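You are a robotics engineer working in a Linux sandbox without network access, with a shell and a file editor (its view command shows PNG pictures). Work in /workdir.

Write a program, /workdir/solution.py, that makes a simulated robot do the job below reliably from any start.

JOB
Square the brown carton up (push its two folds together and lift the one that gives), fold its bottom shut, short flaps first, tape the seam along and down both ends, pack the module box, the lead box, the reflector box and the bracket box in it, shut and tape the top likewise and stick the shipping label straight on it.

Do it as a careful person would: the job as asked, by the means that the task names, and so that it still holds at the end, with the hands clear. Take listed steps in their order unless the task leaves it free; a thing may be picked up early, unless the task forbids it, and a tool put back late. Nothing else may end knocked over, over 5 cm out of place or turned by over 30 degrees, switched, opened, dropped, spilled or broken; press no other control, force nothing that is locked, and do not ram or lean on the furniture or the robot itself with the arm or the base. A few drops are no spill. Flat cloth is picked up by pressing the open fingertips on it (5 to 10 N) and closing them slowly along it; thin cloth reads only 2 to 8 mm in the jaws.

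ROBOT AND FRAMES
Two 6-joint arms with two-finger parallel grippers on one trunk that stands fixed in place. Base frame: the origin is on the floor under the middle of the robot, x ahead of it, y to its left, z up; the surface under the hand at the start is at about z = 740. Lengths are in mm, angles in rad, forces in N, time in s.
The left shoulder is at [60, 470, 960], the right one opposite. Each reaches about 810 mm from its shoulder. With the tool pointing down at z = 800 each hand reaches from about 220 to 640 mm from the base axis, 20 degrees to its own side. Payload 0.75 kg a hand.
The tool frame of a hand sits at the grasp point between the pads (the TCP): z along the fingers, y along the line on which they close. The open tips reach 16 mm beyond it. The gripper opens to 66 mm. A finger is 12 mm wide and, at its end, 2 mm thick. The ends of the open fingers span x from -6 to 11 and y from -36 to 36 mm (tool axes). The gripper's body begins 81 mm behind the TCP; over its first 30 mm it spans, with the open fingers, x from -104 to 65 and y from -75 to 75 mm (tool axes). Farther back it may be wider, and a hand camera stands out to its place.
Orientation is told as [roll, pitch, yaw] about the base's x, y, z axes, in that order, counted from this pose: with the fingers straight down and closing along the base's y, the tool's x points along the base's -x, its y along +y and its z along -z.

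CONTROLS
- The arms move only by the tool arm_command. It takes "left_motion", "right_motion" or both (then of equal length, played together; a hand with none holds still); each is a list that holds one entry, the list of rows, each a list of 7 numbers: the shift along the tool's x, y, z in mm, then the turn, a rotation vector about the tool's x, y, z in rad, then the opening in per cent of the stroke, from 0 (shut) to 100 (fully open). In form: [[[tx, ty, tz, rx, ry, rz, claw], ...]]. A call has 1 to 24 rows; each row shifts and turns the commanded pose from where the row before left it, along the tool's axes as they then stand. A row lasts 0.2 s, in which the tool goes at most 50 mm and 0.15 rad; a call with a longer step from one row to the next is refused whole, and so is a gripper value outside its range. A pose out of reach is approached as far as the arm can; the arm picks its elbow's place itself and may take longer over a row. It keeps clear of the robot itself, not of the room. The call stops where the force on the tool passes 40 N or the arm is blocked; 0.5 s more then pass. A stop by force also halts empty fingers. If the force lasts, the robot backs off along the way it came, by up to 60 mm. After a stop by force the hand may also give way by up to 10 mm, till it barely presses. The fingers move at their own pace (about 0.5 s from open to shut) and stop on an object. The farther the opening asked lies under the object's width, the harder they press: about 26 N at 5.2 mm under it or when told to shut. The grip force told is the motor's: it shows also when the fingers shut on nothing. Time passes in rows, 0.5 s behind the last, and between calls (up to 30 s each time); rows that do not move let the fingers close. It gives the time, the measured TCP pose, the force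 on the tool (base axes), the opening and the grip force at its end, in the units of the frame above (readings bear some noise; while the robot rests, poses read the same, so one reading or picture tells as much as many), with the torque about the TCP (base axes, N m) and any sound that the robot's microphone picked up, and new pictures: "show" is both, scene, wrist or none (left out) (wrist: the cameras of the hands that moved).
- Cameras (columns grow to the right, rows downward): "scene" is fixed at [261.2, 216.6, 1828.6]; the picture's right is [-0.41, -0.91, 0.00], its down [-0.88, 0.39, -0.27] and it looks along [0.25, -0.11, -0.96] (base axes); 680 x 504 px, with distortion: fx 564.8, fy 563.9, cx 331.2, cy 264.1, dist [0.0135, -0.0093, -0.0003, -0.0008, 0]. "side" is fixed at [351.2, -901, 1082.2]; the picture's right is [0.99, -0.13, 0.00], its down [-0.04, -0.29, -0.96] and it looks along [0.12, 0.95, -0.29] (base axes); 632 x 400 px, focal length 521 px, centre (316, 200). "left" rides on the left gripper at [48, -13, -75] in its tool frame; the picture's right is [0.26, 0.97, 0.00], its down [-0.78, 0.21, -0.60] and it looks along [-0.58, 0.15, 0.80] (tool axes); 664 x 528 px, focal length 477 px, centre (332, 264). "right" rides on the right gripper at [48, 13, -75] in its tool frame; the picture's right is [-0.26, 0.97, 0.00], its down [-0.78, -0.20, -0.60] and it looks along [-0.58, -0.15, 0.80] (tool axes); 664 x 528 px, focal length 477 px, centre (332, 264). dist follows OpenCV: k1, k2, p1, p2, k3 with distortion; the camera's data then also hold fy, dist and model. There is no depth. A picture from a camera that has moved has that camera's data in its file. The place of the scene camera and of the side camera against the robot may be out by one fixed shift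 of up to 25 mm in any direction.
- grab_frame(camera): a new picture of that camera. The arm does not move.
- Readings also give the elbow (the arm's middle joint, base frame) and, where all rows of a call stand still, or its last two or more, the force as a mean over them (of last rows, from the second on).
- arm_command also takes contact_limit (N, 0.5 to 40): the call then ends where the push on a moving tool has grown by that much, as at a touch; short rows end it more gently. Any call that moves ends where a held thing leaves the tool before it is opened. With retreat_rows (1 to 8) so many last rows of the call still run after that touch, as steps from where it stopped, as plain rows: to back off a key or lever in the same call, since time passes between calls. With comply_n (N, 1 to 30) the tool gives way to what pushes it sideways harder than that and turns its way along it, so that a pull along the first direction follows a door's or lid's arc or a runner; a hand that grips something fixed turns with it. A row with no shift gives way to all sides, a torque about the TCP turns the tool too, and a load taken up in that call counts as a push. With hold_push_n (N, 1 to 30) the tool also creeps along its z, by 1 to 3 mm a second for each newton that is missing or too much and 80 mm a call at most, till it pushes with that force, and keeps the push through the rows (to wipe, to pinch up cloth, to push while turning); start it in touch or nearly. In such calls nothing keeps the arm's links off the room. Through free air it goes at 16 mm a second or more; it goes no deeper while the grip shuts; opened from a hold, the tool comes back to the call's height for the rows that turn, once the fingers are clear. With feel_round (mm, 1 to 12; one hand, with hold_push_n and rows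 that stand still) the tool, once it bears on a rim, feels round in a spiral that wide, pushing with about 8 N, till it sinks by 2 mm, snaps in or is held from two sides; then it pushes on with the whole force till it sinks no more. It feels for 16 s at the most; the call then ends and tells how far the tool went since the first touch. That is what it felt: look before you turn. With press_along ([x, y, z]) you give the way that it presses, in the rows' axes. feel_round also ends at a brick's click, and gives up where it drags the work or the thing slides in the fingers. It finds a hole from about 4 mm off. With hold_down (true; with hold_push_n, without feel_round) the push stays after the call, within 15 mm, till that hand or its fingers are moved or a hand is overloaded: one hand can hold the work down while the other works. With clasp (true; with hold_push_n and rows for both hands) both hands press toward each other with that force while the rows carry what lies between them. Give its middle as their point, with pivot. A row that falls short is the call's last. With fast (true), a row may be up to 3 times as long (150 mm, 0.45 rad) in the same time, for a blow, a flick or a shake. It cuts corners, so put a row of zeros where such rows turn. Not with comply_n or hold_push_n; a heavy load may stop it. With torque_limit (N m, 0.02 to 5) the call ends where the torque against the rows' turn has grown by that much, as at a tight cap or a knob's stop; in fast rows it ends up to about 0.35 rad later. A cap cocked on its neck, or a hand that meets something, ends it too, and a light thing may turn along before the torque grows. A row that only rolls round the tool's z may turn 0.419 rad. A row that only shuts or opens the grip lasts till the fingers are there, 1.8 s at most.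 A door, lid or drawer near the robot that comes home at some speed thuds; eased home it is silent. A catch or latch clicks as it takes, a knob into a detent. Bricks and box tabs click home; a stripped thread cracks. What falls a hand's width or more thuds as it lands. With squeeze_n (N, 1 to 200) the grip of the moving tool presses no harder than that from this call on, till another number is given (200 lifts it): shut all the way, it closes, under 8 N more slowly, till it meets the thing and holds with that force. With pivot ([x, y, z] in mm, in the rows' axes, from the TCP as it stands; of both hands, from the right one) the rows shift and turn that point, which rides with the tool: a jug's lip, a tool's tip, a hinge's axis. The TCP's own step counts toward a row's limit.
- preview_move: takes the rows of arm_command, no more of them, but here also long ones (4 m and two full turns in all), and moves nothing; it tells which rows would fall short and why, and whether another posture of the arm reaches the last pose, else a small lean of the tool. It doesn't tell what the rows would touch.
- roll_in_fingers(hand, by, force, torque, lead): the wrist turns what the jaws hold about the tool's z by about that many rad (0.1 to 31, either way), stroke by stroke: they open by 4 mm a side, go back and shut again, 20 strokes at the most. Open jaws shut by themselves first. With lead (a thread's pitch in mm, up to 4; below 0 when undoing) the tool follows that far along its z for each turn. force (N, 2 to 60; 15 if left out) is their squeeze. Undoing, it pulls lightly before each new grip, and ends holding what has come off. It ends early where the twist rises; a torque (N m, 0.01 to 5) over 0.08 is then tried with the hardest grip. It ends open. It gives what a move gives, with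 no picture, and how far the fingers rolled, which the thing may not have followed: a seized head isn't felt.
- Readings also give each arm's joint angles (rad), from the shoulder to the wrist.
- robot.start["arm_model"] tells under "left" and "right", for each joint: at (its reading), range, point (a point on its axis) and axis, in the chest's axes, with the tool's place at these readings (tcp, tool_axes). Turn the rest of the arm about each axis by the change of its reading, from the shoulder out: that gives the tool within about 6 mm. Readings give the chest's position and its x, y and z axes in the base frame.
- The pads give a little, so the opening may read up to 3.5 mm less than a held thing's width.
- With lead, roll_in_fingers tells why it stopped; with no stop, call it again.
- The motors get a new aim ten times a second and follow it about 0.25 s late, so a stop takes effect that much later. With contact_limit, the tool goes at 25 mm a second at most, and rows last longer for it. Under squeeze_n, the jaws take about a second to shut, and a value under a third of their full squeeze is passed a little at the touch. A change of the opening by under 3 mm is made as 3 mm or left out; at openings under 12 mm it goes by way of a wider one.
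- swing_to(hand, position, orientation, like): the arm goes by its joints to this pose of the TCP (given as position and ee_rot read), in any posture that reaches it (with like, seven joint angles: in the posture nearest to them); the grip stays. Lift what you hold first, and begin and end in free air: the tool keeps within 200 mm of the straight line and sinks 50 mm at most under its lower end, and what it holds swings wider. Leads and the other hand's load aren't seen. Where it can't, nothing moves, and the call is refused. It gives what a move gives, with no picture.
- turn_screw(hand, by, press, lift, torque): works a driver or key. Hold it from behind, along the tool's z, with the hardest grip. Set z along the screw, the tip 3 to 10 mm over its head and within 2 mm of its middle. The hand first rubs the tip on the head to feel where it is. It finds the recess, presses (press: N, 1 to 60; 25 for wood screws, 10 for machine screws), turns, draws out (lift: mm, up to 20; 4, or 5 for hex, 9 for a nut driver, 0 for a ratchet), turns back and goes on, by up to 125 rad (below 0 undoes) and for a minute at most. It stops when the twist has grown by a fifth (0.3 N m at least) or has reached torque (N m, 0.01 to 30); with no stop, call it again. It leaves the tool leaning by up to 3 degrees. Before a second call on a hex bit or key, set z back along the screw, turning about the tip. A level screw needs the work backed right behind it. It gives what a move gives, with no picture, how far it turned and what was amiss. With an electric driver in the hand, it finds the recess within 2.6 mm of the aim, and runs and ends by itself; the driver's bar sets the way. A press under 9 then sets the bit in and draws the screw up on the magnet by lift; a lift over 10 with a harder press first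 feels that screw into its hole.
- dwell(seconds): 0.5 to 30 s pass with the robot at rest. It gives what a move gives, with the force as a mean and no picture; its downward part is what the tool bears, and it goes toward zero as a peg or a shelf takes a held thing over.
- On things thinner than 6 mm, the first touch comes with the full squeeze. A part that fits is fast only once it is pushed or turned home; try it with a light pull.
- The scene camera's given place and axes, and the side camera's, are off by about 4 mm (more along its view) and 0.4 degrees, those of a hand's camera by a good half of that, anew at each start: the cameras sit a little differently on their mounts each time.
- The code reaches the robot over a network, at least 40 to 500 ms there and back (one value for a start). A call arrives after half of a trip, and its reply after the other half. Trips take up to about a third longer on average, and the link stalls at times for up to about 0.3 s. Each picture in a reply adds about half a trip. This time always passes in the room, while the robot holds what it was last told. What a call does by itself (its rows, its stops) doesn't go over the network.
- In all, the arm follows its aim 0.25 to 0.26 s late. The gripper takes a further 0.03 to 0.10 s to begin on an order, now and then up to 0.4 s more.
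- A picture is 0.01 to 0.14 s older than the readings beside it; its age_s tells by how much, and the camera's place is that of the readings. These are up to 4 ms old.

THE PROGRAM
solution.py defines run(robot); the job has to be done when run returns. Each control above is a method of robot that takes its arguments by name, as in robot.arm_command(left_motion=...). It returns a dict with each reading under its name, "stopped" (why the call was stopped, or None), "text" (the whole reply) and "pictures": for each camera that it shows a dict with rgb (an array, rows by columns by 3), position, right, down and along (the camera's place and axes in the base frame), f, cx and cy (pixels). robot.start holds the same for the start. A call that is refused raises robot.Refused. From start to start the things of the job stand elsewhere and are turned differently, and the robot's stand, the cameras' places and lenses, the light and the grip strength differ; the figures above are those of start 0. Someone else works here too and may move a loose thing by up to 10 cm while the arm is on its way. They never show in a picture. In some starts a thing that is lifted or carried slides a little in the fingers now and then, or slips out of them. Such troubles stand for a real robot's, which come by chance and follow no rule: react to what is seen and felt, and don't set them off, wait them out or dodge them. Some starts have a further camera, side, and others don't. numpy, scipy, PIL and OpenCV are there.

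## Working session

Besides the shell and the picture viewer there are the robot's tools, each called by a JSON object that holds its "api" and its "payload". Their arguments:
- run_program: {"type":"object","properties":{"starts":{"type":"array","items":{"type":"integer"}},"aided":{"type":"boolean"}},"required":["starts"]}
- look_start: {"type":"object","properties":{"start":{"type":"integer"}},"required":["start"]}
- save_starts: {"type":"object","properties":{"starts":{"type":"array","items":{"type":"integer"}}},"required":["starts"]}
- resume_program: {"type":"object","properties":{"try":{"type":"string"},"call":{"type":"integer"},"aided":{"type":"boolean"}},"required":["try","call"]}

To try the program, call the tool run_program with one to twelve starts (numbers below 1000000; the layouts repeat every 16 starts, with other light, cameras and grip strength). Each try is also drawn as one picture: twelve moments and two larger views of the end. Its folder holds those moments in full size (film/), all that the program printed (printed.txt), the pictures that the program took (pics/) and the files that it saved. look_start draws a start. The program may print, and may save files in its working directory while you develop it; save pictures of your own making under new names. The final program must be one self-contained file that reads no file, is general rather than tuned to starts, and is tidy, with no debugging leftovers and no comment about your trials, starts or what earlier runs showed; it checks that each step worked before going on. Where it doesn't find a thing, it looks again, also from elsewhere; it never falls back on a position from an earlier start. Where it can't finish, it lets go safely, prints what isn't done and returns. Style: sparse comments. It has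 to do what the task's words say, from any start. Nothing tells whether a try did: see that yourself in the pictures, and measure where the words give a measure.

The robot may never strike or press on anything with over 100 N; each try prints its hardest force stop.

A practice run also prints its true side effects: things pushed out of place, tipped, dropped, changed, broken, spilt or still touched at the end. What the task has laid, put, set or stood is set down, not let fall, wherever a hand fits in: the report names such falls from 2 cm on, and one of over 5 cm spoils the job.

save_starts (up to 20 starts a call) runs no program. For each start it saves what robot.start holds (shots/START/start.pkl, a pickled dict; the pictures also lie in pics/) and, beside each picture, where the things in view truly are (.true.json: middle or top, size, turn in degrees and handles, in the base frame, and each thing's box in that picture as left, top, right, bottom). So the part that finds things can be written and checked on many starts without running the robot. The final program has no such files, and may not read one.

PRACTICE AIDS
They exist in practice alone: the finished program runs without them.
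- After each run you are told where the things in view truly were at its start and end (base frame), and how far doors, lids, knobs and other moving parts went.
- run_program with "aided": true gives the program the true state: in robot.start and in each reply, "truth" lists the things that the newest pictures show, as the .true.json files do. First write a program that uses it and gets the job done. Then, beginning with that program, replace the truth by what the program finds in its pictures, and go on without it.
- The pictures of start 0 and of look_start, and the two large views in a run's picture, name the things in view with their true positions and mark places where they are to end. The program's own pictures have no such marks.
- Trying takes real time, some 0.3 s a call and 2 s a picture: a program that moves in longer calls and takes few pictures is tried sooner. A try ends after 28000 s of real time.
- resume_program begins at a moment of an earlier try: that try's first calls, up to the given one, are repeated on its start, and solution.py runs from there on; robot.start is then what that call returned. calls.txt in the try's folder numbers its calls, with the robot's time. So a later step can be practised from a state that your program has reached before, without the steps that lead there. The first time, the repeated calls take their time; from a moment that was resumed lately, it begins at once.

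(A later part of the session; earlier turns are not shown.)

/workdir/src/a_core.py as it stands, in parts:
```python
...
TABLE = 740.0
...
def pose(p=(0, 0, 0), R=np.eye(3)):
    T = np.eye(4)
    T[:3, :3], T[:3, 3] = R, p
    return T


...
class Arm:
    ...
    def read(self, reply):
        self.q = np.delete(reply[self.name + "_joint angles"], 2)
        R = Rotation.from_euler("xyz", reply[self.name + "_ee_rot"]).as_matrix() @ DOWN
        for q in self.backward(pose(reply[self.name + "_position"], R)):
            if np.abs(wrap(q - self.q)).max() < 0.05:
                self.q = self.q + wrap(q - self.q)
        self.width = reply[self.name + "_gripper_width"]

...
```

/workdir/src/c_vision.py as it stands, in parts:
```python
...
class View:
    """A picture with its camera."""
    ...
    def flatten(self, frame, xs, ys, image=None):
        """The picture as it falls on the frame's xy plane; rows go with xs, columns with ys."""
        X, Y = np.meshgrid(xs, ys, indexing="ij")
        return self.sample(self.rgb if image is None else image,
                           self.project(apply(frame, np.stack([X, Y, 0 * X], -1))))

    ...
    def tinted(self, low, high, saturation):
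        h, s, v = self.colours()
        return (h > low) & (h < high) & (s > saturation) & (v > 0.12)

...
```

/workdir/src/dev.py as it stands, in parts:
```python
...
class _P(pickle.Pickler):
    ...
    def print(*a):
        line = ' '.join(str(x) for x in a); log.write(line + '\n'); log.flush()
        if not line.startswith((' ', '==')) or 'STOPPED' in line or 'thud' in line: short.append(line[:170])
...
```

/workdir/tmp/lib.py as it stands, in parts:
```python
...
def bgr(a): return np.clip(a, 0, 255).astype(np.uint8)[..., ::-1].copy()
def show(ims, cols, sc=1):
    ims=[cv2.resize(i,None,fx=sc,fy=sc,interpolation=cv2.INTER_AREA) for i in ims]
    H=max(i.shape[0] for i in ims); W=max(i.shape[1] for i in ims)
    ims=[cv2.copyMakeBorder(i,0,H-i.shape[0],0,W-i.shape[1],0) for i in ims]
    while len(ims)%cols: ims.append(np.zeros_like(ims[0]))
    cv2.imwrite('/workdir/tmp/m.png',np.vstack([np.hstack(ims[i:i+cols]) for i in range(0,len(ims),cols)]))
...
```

```bash
cd /workdir; cat > tmp/t2.py <<'E'
exec(open('/workdir/tmp/lib.py').read())
TR = pickle.load(open('/workdir/tmp/layouts.pkl', 'rb'))
ims=[]
for n in range(16):
    st=pickle.load(open(f'/workdir/shots/{n}/start.pkl','rb')); v=View(st['pictures']['scene'],None,None); L=TR[n]
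    xs,ys=np.arange(L['edge']+15,L['edge']+330,6.),np.arange(-900,900,5.)
    top=v.flatten(pose((0,0,TABLE)),xs,ys,np.float32(v.tinted(185,240,0.09)))
    ok=ys[np.convolve(top.mean(0)>0.35,np.ones(5),'same')>4.5]
    print(n,'board',round(L['board'][1]),ok.min(),ok.max(),'mid',(ok.min()+ok.max())/2,'w',np.ptp(ok))
    if n in (2,5,8,10): ims.append(bgr(v.flatten(pose((0,0,TABLE)),np.arange(860,100,-3.),np.arange(1000,-1000,-3.))))
show(ims,2)
E
python3 tmp/t2.py; sed -n '/^class View/,/^def blobs/p' src/c_vision.py | grep -n "def " 
```

```text
0 board 0 -555.0 555.0 mid 0.0 w 1110.0
1 board 37 -525.0 650.0 mid 62.5 w 1175.0
2 board 49 -495.0 690.0 mid 97.5 w 1185.0
3 board 63 -500.0 615.0 mid 57.5 w 1115.0
4:    def __init__(self, picture, white=None, arm=None):
12:    def project(self, points, T=None):
23:    def rays(self, pixels):
29:    def on_plane(self, pixels, z):
33:    def sample(self, image, pixels, outside=0):
37:    def flatten(self, frame, xs, ys, image=None):
43:    def warmth(self):
46:    def brightness(self):
49:    def colours(self):
54:    def tinted(self, low, high, saturation):
58:    def pale(self):
62:    def cover(self, bodies):
74:    def shade(self, solids):
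77:    def fingers(self):
87:def grown(mask, by):
91:def blobs(mask, least):Traceback (most recent call last):
  File "/workdir/tmp/t2.py", line 9, in <module>
    print(n,'board',round(L['board'][1]),ok.min(),ok.max(),'mid',(ok.min()+ok.max())/2,'w',np.ptp(ok))
                                         ~~~~~~^^
    return umr_minimum(a, axis, None, out, keepdims, initial, where)
ValueError: zero-size array to reduction operation minimum which has no identity
```

View /workdir/tmp/m.png

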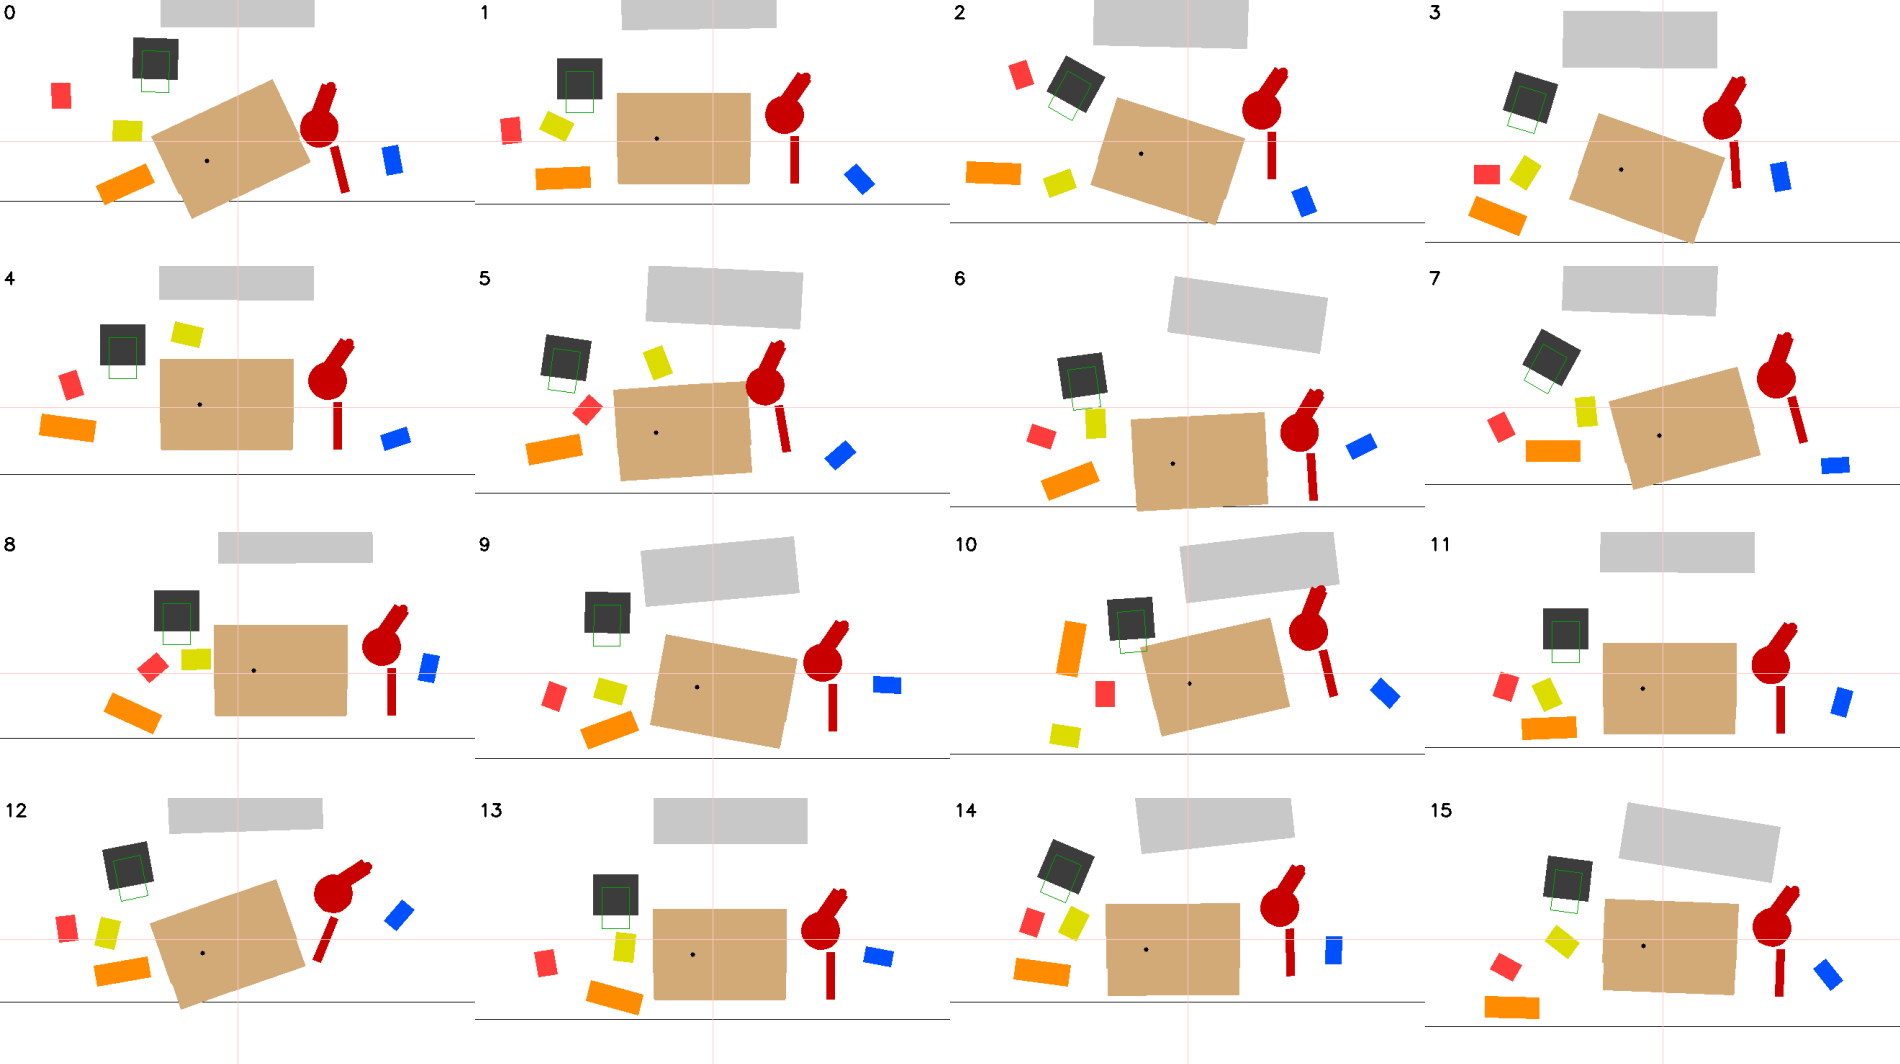

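```bash
cd /workdir && ls && wc -l src/*.py
```

```text
__pycache__
build.sh
old
pics
rs.sh
runs
shots
solution.py
src
start0
tmp
   378 src/a_core.py
   271 src/b_room.py
   199 src/c_vision.py
   177 src/d_calib.py
   112 src/dev.py
   335 src/e_things.py
   145 src/e_zhandle.py
   304 src/f_square.py
   251 src/g_flaps.py
   278 src/h_tape.py
   141 src/i_pack.py
   144 src/j_label.py
    64 src/k_run.py
  2799 total
```

```bash
cd /workdir && cat src/a_core.py src/b_room.py
```

```text
"""Squares up, tapes, packs, shuts and labels the shipping carton with two soft arms."""
from itertools import combinations, product

import cv2
import numpy as np
from scipy.ndimage import gaussian_filter1d, map_coordinates
from scipy.optimize import least_squares
from scipy.spatial.transform import Rotation

TABLE = 740.0
EX, EY, EZ = np.eye(3)
DOWN = np.diag([-1.0, 1.0, -1.0])
rad = np.radians


class Failed(Exception):
    """A step could not be done."""


def check(condition, trouble):
    if not condition:
        raise Failed(trouble)


# ---------------------------------------------------------------- geometry

def vec(*values):
    return np.array(values, float)


def unit(v):
    return np.asarray(v, float) / np.linalg.norm(v)


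def wrap(angle, period=2 * np.pi):
    return (angle + period / 2) % period - period / 2


def rot_x(a):
    c, s = np.cos(a), np.sin(a)
    return np.array([[1, 0, 0], [0, c, -s], [0, s, c]])


def rot_y(a):
    c, s = np.cos(a), np.sin(a)
    return np.array([[c, 0, s], [0, 1, 0], [-s, 0, c]])


def rot_z(a):
    c, s = np.cos(a), np.sin(a)
    return np.array([[c, -s, 0], [s, c, 0], [0, 0, 1]])


def from_rotvec(v):
    return cv2.Rodrigues(np.array(v, float))[0]


def to_rotvec(R):
    return Rotation.from_matrix(R).as_rotvec()


def pose(p=(0, 0, 0), R=np.eye(3)):
    T = np.eye(4)
    T[:3, :3], T[:3, 3] = R, p
    return T


def inv(T):
    return pose(-T[:3, :3].T @ T[:3, 3], T[:3, :3].T)


def apply(T, points):
    return np.asarray(points, float) @ T[:3, :3].T + T[:3, 3]


def shifted(T, d):
    return pose(T[:3, 3] + d, T[:3, :3])


def nudged(T, x):
    """T moved by x[:3] and turned about its own origin by x[3:], both in base axes."""
    return pose(T[:3, 3] + x[:3], from_rotvec(x[3:6]) @ T[:3, :3])


def planar(x, y, yaw, z=TABLE):
    return pose((x, y, z), rot_z(yaw))


def heading(T):
    return np.arctan2(T[1, 0], T[0, 0])


def azimuth_of(direction):
    return np.degrees(np.arctan2(direction[1], direction[0]))


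def blend(A, B, t):
    turn = to_rotvec(A[:3, :3].T @ B[:3, :3])
    return pose(A[:3, 3] + t * (B[:3, 3] - A[:3, 3]), A[:3, :3] @ from_rotvec(t * turn))


def apart(A, B):
    return np.linalg.norm(A[:3, 3] - B[:3, 3]), np.linalg.norm(to_rotvec(A[:3, :3].T @ B[:3, :3]))


def tool_axes(along, across):
    """Tool orientation with the fingers along `along`, closing as near along `across` as can be."""
    z = unit(along)
    x = unit(np.cross(across, z))
    return np.column_stack([x, np.cross(z, x), z])


def line(A, B, step=20.0, turn=0.09):
    """Poses from A (left out) to B."""
    d, a = apart(A, B)
    n = max(1, int(np.ceil(max(d / step, a / turn))))
    return [blend(A, B, (k + 1) / n) for k in range(n)]


def through(poses, step=20.0, turn=0.09):
    return [T for A, B in zip(poses, poses[1:]) for T in line(A, B, step, turn)]


# ---------------------------------------------------------------- arms

UPPER, FORE, HAND, CRANK = 305.9, 300.0, 199.7, 0.1974
LOW = vec(-3.054, -1.815, 0.035, -3.054, -1.832, -3.054)
HIGH = vec(3.054, 1.221, 3.106, 3.054, 2.199, 3.054)
STROKE = 66.0
TIP = vec(3, 0, 16)
# mass (kg) of upper arm, forearm, wrist and hand
MASSES = (0.8, 0.85, 0.15, 0.75)
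# joint stiffness in N m per rad
STIFFNESS = vec(155, 210, 300, 80, 120, 30)


def margin(q):
    return min((q - LOW).min(), (HIGH - q).min())


class Arm:
    """Kinematics of one arm, its calibration, and what it was last told."""

    def __init__(self, name, start):
        self.name = name
        self.side = 1 if name == "left" else -1
        model = start["arm_model"][name]
        self.shoulder = vec(*model["point"][1]) + start["chest position"]
        self.calibrate(np.zeros(18))
        self.read(start)
        self.q = np.delete(model["at"], 2)
        self.aim, self.way, self.trim = self.q.copy(), np.zeros(6), np.zeros(6)
        self.told = self.forward(self.q)
        self.claw = 100.0
        self.load = []
        self.carried = np.zeros((0, 3))
        self.mount = inv(self.told) @ camera_pose(start["pictures"][name])

    def calibrate(self, x):
        """x: joint zeros, shift and turn of the arm's foot, shift and turn of its camera."""
        self.zero = x[:6]
        self.foot = pose(self.shoulder + x[6:9], from_rotvec(x[9:12])) @ pose(-self.shoulder)
        self.lens = pose(x[12:15], from_rotvec(x[15:18]))

    def read(self, reply):
        self.q = np.delete(reply[self.name + "_joint angles"], 2)
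        R = Rotation.from_euler("xyz", reply[self.name + "_ee_rot"]).as_matrix() @ DOWN
        for q in self.backward(pose(reply[self.name + "_position"], R)):
            if np.abs(wrap(q - self.q)).max() < 0.05:
                self.q = self.q + wrap(q - self.q)
        self.width = reply[self.name + "_gripper_width"]

    def links(self, q):
        """Joint axes, elbow, wrist and tool orientation of the nominal arm."""
        m = -self.side
        A = rot_z(m * q[0])
        B = A @ rot_y(q[1] + q[2])
        C = B @ rot_z(m * q[3])
        R = C @ rot_y(q[4]) @ rot_z(m * q[5])
        elbow = self.shoulder + UPPER * (A @ rot_y(q[1] + CRANK))[:, 2]
        axes = np.array([m * EZ, A[:, 1], A[:, 1], m * B[:, 2], C[:, 1], m * R[:, 2]])
        return axes, elbow, elbow + FORE * B[:, 2], R

    def forward(self, q):
        _, _, wrist, R = self.links(q)
        return pose(wrist + HAND * R[:, 2], R)

    def backward(self, T):
        m = -self.side
        d = T[:3, 3] - HAND * T[:3, 2] - self.shoulder
        c = (d @ d - UPPER ** 2 - FORE ** 2) / (2 * UPPER * FORE)
        if abs(c) > 1:
            return []
        bend = np.arccos(c)
        lean = np.arctan2(np.hypot(d[0], d[1]), d[2]) - np.arctan2(FORE * np.sin(bend), UPPER + FORE * c)
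        yaw = np.arctan2(d[1], d[0])
        M = (rot_z(yaw) @ rot_y(lean + bend)).T @ T[:3, :3]
        return [vec(m * yaw, lean - CRANK, bend + CRANK, m * np.arctan2(s * M[1, 2], s * M[0, 2]),
                    s * np.arccos(np.clip(M[2, 2], -1, 1)), m * np.arctan2(s * M[2, 1], -s * M[2, 0]))
                for s in (1, -1)]

    def place(self, q=None):
        """True pose of the tool at these joint readings."""
        return self.foot @ self.forward((self.q if q is None else q) + self.zero)

    def goal(self):
        return self.place(self.aim)

    def miss(self):
        """How far the fingertips rest from their aim."""
        return apply(self.place(), TIP) - apply(self.goal(), TIP)

    def postures(self, T):
        return [q - self.zero for q in self.backward(inv(self.foot) @ T)]

    def solve(self, T, near):
        """The joint readings for a true pose that go on from `near`; None if out of reach."""
        found = [near + wrap(q - near) for q in self.postures(T)]
        if not found:
            return None
        q = min(found, key=lambda q: np.abs(q - near).sum())
        # At the wrist's dead point the forearm need not roll.
        roll = (q[3] - near[3]) * (abs(q[4]) < 0.05)
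        return q + (0, 0, 0, -roll, q[4] * (np.cos(roll) - 1), roll)

    def torque(self, q, force, point, first=5):
        """Joint torques (N m) from a force at a point carried by joint `first`."""
        axes, elbow, wrist, _ = self.links(q)
        centres = np.array([self.shoulder, self.shoulder, elbow, wrist, wrist, wrist])
        t = (axes * np.cross(point - centres, force)).sum(1) / 1000
        t[first + 1:] = 0
        return t

    def lag(self, q, way):
        """How far each joint rests from its command, by gravity and by friction against `way`."""
        _, elbow, wrist, R = self.links(q)
        centres = (0.3 * self.shoulder + 0.7 * elbow, 0.4 * elbow + 0.6 * wrist,
                   wrist + 40 * R[:, 2], wrist + R @ (-12, 0, 100))
        t = sum(self.torque(q, -9.81 * m * EZ, c, j) for m, c, j in zip(MASSES, centres, (1, 2, 4, 5)))
        sag = vec(0, 0.23 + 0.145 * t[1], 0.25, 0.57 * t[3], 0.47 * t[4], 0)
        return rad(sag - way * vec(0.19, 0.51 + 0.078 * t[1], 0.52, 0.2, 0.25, 0.22))

    def command_for(self, q, load=()):
        """Takes q as the next aim and gives the angles to tell; a load is (force, point in the tool)."""
        self.way = np.clip(self.way + (q - self.aim) / rad(0.07), -1, 1)
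        self.aim = q
        T = self.forward(q)
        bend = sum(self.torque(q, f, apply(T, p)) for f, p in (*self.load, *load)) / STIFFNESS
        told = q - self.lag(q, self.way) - bend + self.trim
        return np.clip(told, LOW + vec(0, 0, CRANK + 0.03, 0, 0, 0), HIGH)


def camera_pose(picture):
    return pose(picture["position"], Rotation.from_matrix(
        np.column_stack([picture["right"], picture["down"], picture["along"]])).as_matrix())


class Rig:
    """Moves the arms along true poses and takes calibrated pictures."""

    def __init__(self, robot):
        self.robot = robot
        self.left, self.right = Arm("left", robot.start), Arm("right", robot.start)
        self.arms = (self.left, self.right)
        self.scene_error = np.zeros(6)
        self.white = {}
        self.heard = ""

    def call(self, name, **arguments):
        reply = getattr(self.robot, name)(**arguments)
        self.heard += " ".join(row for row in reply["text"].splitlines() if row.startswith("heard"))
        if "left_position" in reply:
            for arm in self.arms:
                arm.read(reply)
        return reply

    def other(self, arm):
        return self.right if arm is self.left else self.left

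    def swing(self, arm, q):
        """A move through free air to these joint readings; False if the robot refuses it."""
        before = arm.aim, arm.way, arm.trim
        arm.trim = np.zeros(6)
        told = arm.command_for(q)
        T = arm.forward(told)
        try:
            reply = self.call("swing_to", hand=arm.name, position=T[:3, 3].tolist(),
                              orientation=Rotation.from_matrix(T[:3, :3] @ DOWN).as_euler("xyz").tolist(),
                              like=np.insert(told, 2, 0).tolist())
        except self.robot.Refused:
            arm.aim, arm.way, arm.trim = before
            return False
        arm.told = T
        if reply["stopped"]:
            self.resume(arm)
            raise Failed(reply["stopped"])
        return True

    def resume(self, arm):
        """After a stop, the command lies where the tool has got to."""
        arm.aim, arm.way, arm.trim = arm.q.copy(), np.zeros(6), np.zeros(6)
        arm.told = arm.forward(arm.q)

    def play(self, paths, openings=None, loads=None, **options):
        """Plays true poses, a row each, on one arm or both. openings and loads go by arm and row."""
        n = max(len(path) for path in paths.values())
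        told = {}
        for arm, path in paths.items():
            qs = [arm.aim]
            for T in list(path) + [path[-1]] * (n - len(path)):
                q = arm.solve(T, qs[-1])
                if q is None or margin(q) < -0.03:
                    raise Failed(f"the {arm.name} hand cannot reach {T[:3, 3].round()}")
                qs.append(q)
            told[arm] = qs[1:]
        for arm, qs in told.items():
            extra = (loads or {}).get(arm, [()] * n)
            told[arm] = [arm.forward(arm.command_for(q, e)) for q, e in zip(qs, extra)]
        rows = {arm: [] for arm in paths}
        for k in range(n):
            steps = [apart(arm.told, told[arm][k]) for arm in paths]
            parts = max(1, int(np.ceil(max(max(d / 48, a / 0.145) for d, a in steps))))
            for arm in paths:
                begin = arm.told
                if openings:
                    arm.claw = float(min(100, 100 * openings[arm][k] / STROKE))
                for j in range(parts):
                    T = blend(begin, told[arm][k], (j + 1) / parts)
                    D = inv(arm.told) @ T
                    rows[arm].append([*D[:3, 3].tolist(), *to_rotvec(D[:3, :3]).tolist(), arm.claw])
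                    arm.told = T
        total = len(next(iter(rows.values())))
        size = int(np.ceil(total / np.ceil(total / 24)))
        for k in range(0, total, size):
            reply = self.call("arm_command", **{arm.name + "_motion": [r[k:k + size]] for arm, r in rows.items()},
                              **options)
            if reply["stopped"]:
                for arm in paths:
                    self.resume(arm)
                raise Failed(reply["stopped"])

    def move(self, arm, *poses, step=25.0, turn=0.1):
        self.play({arm: through([arm.goal(), *poses], step, turn)})

    def wait(self, seconds):
        for _ in range(int(np.ceil(seconds / 30))):
            self.call("dwell", seconds=min(seconds, 30))

    def grip(self, arm, opening, **options):
        """Opens or shuts the fingers to so many mm and gives the width they come to."""
        arm.claw = float(np.clip(100 * opening / STROKE, 0, 100))
        self.call("arm_command", **{arm.name + "_motion": [[[0, 0, 0, 0, 0, 0, arm.claw]] * 3]}, **options)
        return arm.width

    def settle(self, *arms, within=1.5, rounds=3):
        """Trims the commands till the free arms rest on their aims."""
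        for _ in range(rounds):
            off = [arm for arm in arms if apart(arm.place(), arm.goal())[0] > within]
            if not off:
                break
            for arm in off:
                error = arm.aim - arm.q
                arm.trim = arm.trim + np.clip(error, -0.06, 0.06) * np.abs(arm.way)
                arm.way = np.where(np.abs(error) > rad(0.04), np.sign(error), arm.way)
            self.play({arm: [arm.goal()] for arm in off})

    def look(self, arm=None):
        """A picture from an arm's camera or, with no arm, from the scene camera."""
        name = arm.name if arm else "scene"
        picture = self.call("grab_frame", camera=name)["pictures"][name]
        view = View(picture, self.white.get(name), arm)
        if arm:
            view.q = arm.solve(arm.foot @ view.T @ inv(arm.mount), arm.q)
            view.q = arm.q if view.q is None else view.q + arm.zero
            view.T = arm.place(view.q) @ arm.lens @ arm.mount
        else:
            view.T = nudged(view.T, self.scene_error)
        return view


# ---------------------------------------------------------------- room to move

RING = np.array([(np.cos(a), np.sin(a)) for a in rad(np.arange(7.5, 360, 15))])


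def beyond(a, b):
    """The signed distance from a corner, given the distances from its two sides."""
    return np.where((a > 0) & (b > 0), np.sqrt(a * a + b * b), np.maximum(a, b))


class Solid:
    """A box about the origin of T, its upright edges rounded off by `radius`."""

    def __init__(self, T, size, radius=0.0):
        self.T, self.size, self.radius = T, vec(*size), radius

    def corners(self):
        ring = RING if self.radius else RING[3::6]
        ring = np.sign(ring) * (self.size[:2] / 2 - self.radius) + self.radius * ring
        return apply(self.T, [(x, y, z * self.size[2] / 2) for z in (-1, 1) for x, y in ring])

    def points(self, spacing=22):
        return apply(self.T, block(*[(-half, half) for half in self.size / 2], spacing))


def distances(solids, points):
    """For each point, its signed distance from the nearest solid."""
    T, half = np.array([s.T for s in solids], np.float32), np.array([s.size / 2 for s in solids], np.float32)
    radius = np.array([[s.radius] for s in solids], np.float32)
    local = T[:, :3, :3].transpose(0, 2, 1) @ (np.float32(points).reshape(-1, 3).T - T[:, :3, 3:])
    x, y, z = (np.abs(local) - half[..., None]).transpose(1, 0, 2)
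    return beyond(beyond(x + radius, y + radius) - radius, z).min(0)


def block(xs, ys, zs, spacing=22):
    axes = [np.linspace(a, b, 2 + int(abs(b - a) / spacing)) for a, b in (xs, ys, zs)]
    return np.stack(np.meshgrid(*axes), -1).reshape(-1, 3)


BODY = np.vstack([block((-21, 21), (-76, 76), (-98, -75)), block((24, 64), (-24, 24), (-92, -73)),
                  block((-108, -40), (-22, 22), (-136, -99)), block((-38, 30), (-25, 25), (-215, -110), 35)])
PLATE = Solid(pose((-20, 0, 808)), (400, 1300, 50))
TOP = Solid(pose((600, 0, TABLE - 50)), (1000, 3000, 100))


def finger_points(opening, spared=0.0):
    """Points on both fingers, leaving out the last `spared` mm."""
    points = []
    for back in np.linspace(spared, 66, 6):
        t = back / 66
        for x in (-3 - 23 * t, 3, 9 + 18 * t):
            for y in (opening / 2 + 8 * t, opening / 2 + 2.5 + 27 * t):
                points += [(x, y, 16 - back), (x, -y, 16 - back)]
    return np.array(points)


OPEN_HAND, SHUT_HAND = (np.vstack([BODY, finger_points(opening)]) for opening in (STROKE, 0))


def room(poses, points, solids):
    """The least distance between the solids and these points of a tool at these poses."""
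    return float(distances(solids, np.vstack([apply(T, points) for T in poses])).min())


def tip_at(point, R, tip=TIP):
    """The tool pose that has this tip at this point."""
    return pose(vec(*point) - R @ tip, R)


def posture_for(arm, poses, near=None, bend=0):
    """The posture at the first pose from which the arm passes through them all with most to spare; bend: the wrist's sign."""
    best = (-1.0, None)
    for first in arm.postures(poses[0]):
        q, spare = first, 1.0 if bend * first[4] >= 0 else -1.0
        for T in poses:
            last, q = q, arm.solve(T, q)
            if q is None:
                spare = -1.0
                break
            spare = min(spare, margin(q), 0.6 * (q[2] - 0.33), 0.7 - np.abs(q - last).max(),
                        0.09 + abs(q[4]) * (q[4] * last[4] > 0))
        if near is not None:
            spare -= 0.01 * np.abs(first - near).sum()
        if spare > best[0]:
            best = (spare, first)
    return best


def lean(azimuth, tilt):
    """A direction `tilt` degrees off straight down, toward `azimuth` degrees."""
    a, t = rad(azimuth), rad(tilt)
    return vec(np.sin(t) * np.cos(a), np.sin(t) * np.sin(a), -np.cos(t))


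def stance(azimuth, tilt, roll=0.0):
    """Tool axes for a leaning hand; with no roll its fingers lie side by side, the camera underneath."""
    return tool_axes(lean(azimuth, tilt), vec(-np.sin(rad(azimuth)), np.cos(rad(azimuth)), 0)) @ rot_z(rad(roll))


def touch(point, normal, R, out=0.0):
    """The pose in which shut fingertips meet a face at this point."""
    return tip_at(point + normal * (out + np.abs(normal @ R)[:2] @ (6, 2.25)), R)


def rate(arm, options, points, solids, enough=20.0, moving=(), bend=0):
    """Of (cost, poses, tag) options, the one that the arm passes best: its whole cost, tag and first posture."""
    ranked = []
    for cost, poses, tag in options:
        if np.linalg.norm(np.array(poses)[:, :3] @ (0, 0, -HAND, 1) - arm.shoulder, axis=1).max() > UPPER + FORE + 10:
            continue
        clear = min(room(poses, points, solids), room(poses, OPEN_HAND, [PLATE]),
                    *(room([T], points, there) for T, there in zip(poses, moving)))
        if clear > 4:
            ranked.append((cost + 2 * max(0.0, 1 - clear / enough) ** 2, poses, tag))
    best = None
    for cost, poses, tag in sorted(ranked, key=lambda option: option[0]):
        if best and cost > best[0]:
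            break
        spare, q = posture_for(arm, poses[:1] + through(poses, 20, 0.15), arm.aim, bend)
        cost += 3 * max(0.0, 1 - spare / 0.25) ** 2
        if spare > -0.02 and (best is None or cost < best[0]):
            best = (cost, tag, q)
    check(best, f"the {arm.name} hand finds no way to get there")
    return best


def choose(*arguments):
    return rate(*arguments)[1:]


def cheapest(plan, candidates, tried=30):
    """Of (least cost, candidate) pairs, the result of the plan that costs least; plan gives (cost, result)."""
    best, trouble = None, Failed("there is no room")
    for least, candidate in sorted(candidates, key=lambda pair: pair[0])[:tried]:
        if best and least > best[0] - 0.2:
            break
        try:
            cost, result = plan(candidate)
        except Failed as why:
            trouble = why
            continue
        if best is None or least + cost < best[0]:
            best = (least + cost, result)
    if best is None:
        raise trouble
    return best[1]


def hand_solids(T, opening):
    return [Solid(T @ pose((3, 0, 2)), (26, opening + 20, 28)), Solid(T @ pose((0, 0, -42)), (54, opening + 56, 64)),
            Solid(T @ pose((0, 0, -86)), (44, 154, 26)), Solid(T @ pose((44, 0, -83)), (44, 50, 24)),
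            Solid(T @ pose((-50, 0, -117)), (122, 48, 42)), Solid(T @ pose((0, 0, -165)), (70, 70, 110), 20)]


def arm_solids(arm):
    _, elbow, wrist, _ = arm.links(arm.aim)
    fore = pose((elbow + wrist) / 2, tool_axes(wrist - elbow, vec(0.3, 1, 0.1)))
    upper = pose((elbow + arm.shoulder) / 2, tool_axes(elbow - arm.shoulder, vec(0.3, 1, 0.1)))
    return [Solid(fore, (70, 70, FORE + 50), 30), Solid(upper, (80, 80, UPPER + 50), 30),
            *hand_solids(arm.goal(), arm.width)]


def clearance(arm, q, points, solids):
    """The least room that the hand, what it carries and the forearm have in this posture."""
    _, elbow, wrist, R = arm.links(q + arm.zero)
    P = np.vstack([points @ R.T + wrist + HAND * R[:, 2], np.linspace(elbow, wrist, 7)])
    least = distances(solids, apply(arm.foot, P))
    return min(least[:-7].min(), least[-7:].min() - 38)


def displaced(arm, q, shift, back=0.0):
    found = arm.solve(shifted(arm.place(q) @ pose((0, 0, -back)), shift), q)
    fits = found is not None and margin(found) > 0 and found[2] > min(0.65, q[2] - 0.02) and np.abs(found - q).max() < 1.2
    return found if fits else None


def escape(arm, q, room_at, want):
    """Postures that lead from q out of a tight place by its widest passage."""
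    steps = [tuple(d) for d in block((-1, 1), (-1, 1), (0, 1), 1.1)]
    ahead, seen = [(room_at(q), room_at(q), (0, 0, 0), [q])], {(0, 0, 0)}
    while ahead and len(seen) < 900:
        ahead.sort(key=lambda node: node[0] + 0.1 * node[1])
        least, here, cell, way = ahead.pop()
        if here >= want:
            return way
        for near in {tuple(np.add(cell, step)) for step in steps} - seen:
            seen.add(near)
            found = displaced(arm, q, 12 * vec(*near))
            there = 0 if found is None else room_at(found)
            if there > min(6, least - 2) and found is not None:
                ahead.append((min(least, there), there, near, way + [found]))
    return [q]


def route(arm, start, goal, room_at, want, tries):
    """Postures that lead from start to goal by straight joint moves with room to spare, or None."""
    def tool(q):
        return arm.forward(q)[:3, 3]

    ends = [(tool(q), min(room_at(q), want) - 4) for q in (start, goal)]

    def free(a, b):
        n = 2 + int(np.abs((b - a) * (620, 620, 500, 200, 250, 110)).sum() / 35)
        for t in sorted(np.linspace(0, 1, n), key=lambda t: abs(t - 0.5)):
            q = a + t * (b - a)
            if room_at(q) < min([want] + [least + 0.15 * np.linalg.norm(tool(q) - p) for p, least in ends]):
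                return False
        return True

    if free(start, goal):
        return [goal]
    lifts = [(60, 0), (0, 70), (120, 30), (60, 110), (200, 60), (280, 110)]
    outs, ins = ([end] + [q for q in (displaced(arm, end, up * EZ, back) for up, back in lifts) if q is not None and free(end, q)]
                 for end in (start, goal))
    pairs = sorted(((i, j) for i in range(len(outs)) for j in range(len(ins))), key=sum)
    for i, j in pairs[1:]:
        if free(outs[i], ins[j]):
            return [outs[i]] * (i > 0) + [ins[j]] * (j > 0) + [goal]
    rng = np.random.default_rng(0)
    for _ in range(tries):
        a, b = outs[rng.integers(len(outs))], ins[rng.integers(len(ins))]
        via = a + rng.uniform(0.2, 0.8, 6) * (b - a) + rng.normal(0, 0.3, 6) - vec(0, 0.3, 0, 0, 0, 0)
        if margin(via) > 0.05 and via[2] > 0.65 and free(a, via) and free(via, b):
            return [a, via, b, goal]
    return None


def glide(rig, arm, goal):
    """Goes to a posture by rows, squarely across the wrist's dead point where that lies between."""
    stops = [arm.aim, goal]
    if arm.aim[4] * goal[4] < 0:
        middle = arm.aim + (goal - arm.aim) * arm.aim[4] / (arm.aim[4] - goal[4])
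        stops[1:1] = [middle + np.copysign(0.15, q[4]) * np.eye(6)[4] for q in stops]
    rig.play({arm: [arm.place(q) for a, b in zip(stops, stops[1:])
                    for q in np.linspace(a, b, 2 + int(np.abs(b - a).max() / 0.1))[1:]]})
    if np.abs(arm.q - goal).max() > 0.4:
        rig.resume(arm)
        raise Failed(f"the {arm.name} arm has come to another posture")


def travel(rig, arm, goal, solids, level=False):
    """Takes the arm through free air to a posture, if need be with its fingers level."""
    points = np.vstack([BODY, finger_points(max(arm.width, arm.claw * STROKE / 100)), arm.carried])
    other = arm_solids(rig.other(arm))
    solids = [*solids, PLATE, TOP, *other]
    check(clearance(arm, goal, points, other) > 0, f"the other arm is in the {arm.name} arm's way")

    def room_at(q):
        return min(clearance(arm, q, points, solids), 400 * (0.36 - level * abs(arm.links(q)[3][2, 2])))

    for loose, want, tries in ((-1e3, 28, 0), (40, 28, 150), (40, 12, 250)):
        out, into = (escape(arm, q, room_at, loose) for q in (arm.aim, goal))
        way = route(arm, out[-1], into[-1], room_at, want, tries)
        if way:
            break
    check(way, f"the {arm.name} arm finds no free way")
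    if out[1:]:
        rig.play({arm: [arm.place(q) for q in out[1:]]})
    for q in way:
        first = arm.aim
        n = int(np.ceil(np.abs((q - first) * (1, 1, 1, 0.6, 0.8, 0.3)).max() / 0.7 - 1e-3))
        for k in range(1, n + 1):
            between = first + (q - first) * k / n
            if k < n and abs(between[4]) < 0.15:
                between[4] = np.copysign(0.15, between[4])
            if not rig.swing(arm, between):
                glide(rig, arm, between)
    if into[1:]:
        rig.play({arm: [arm.place(q) for q in into[-2::-1]]})
```

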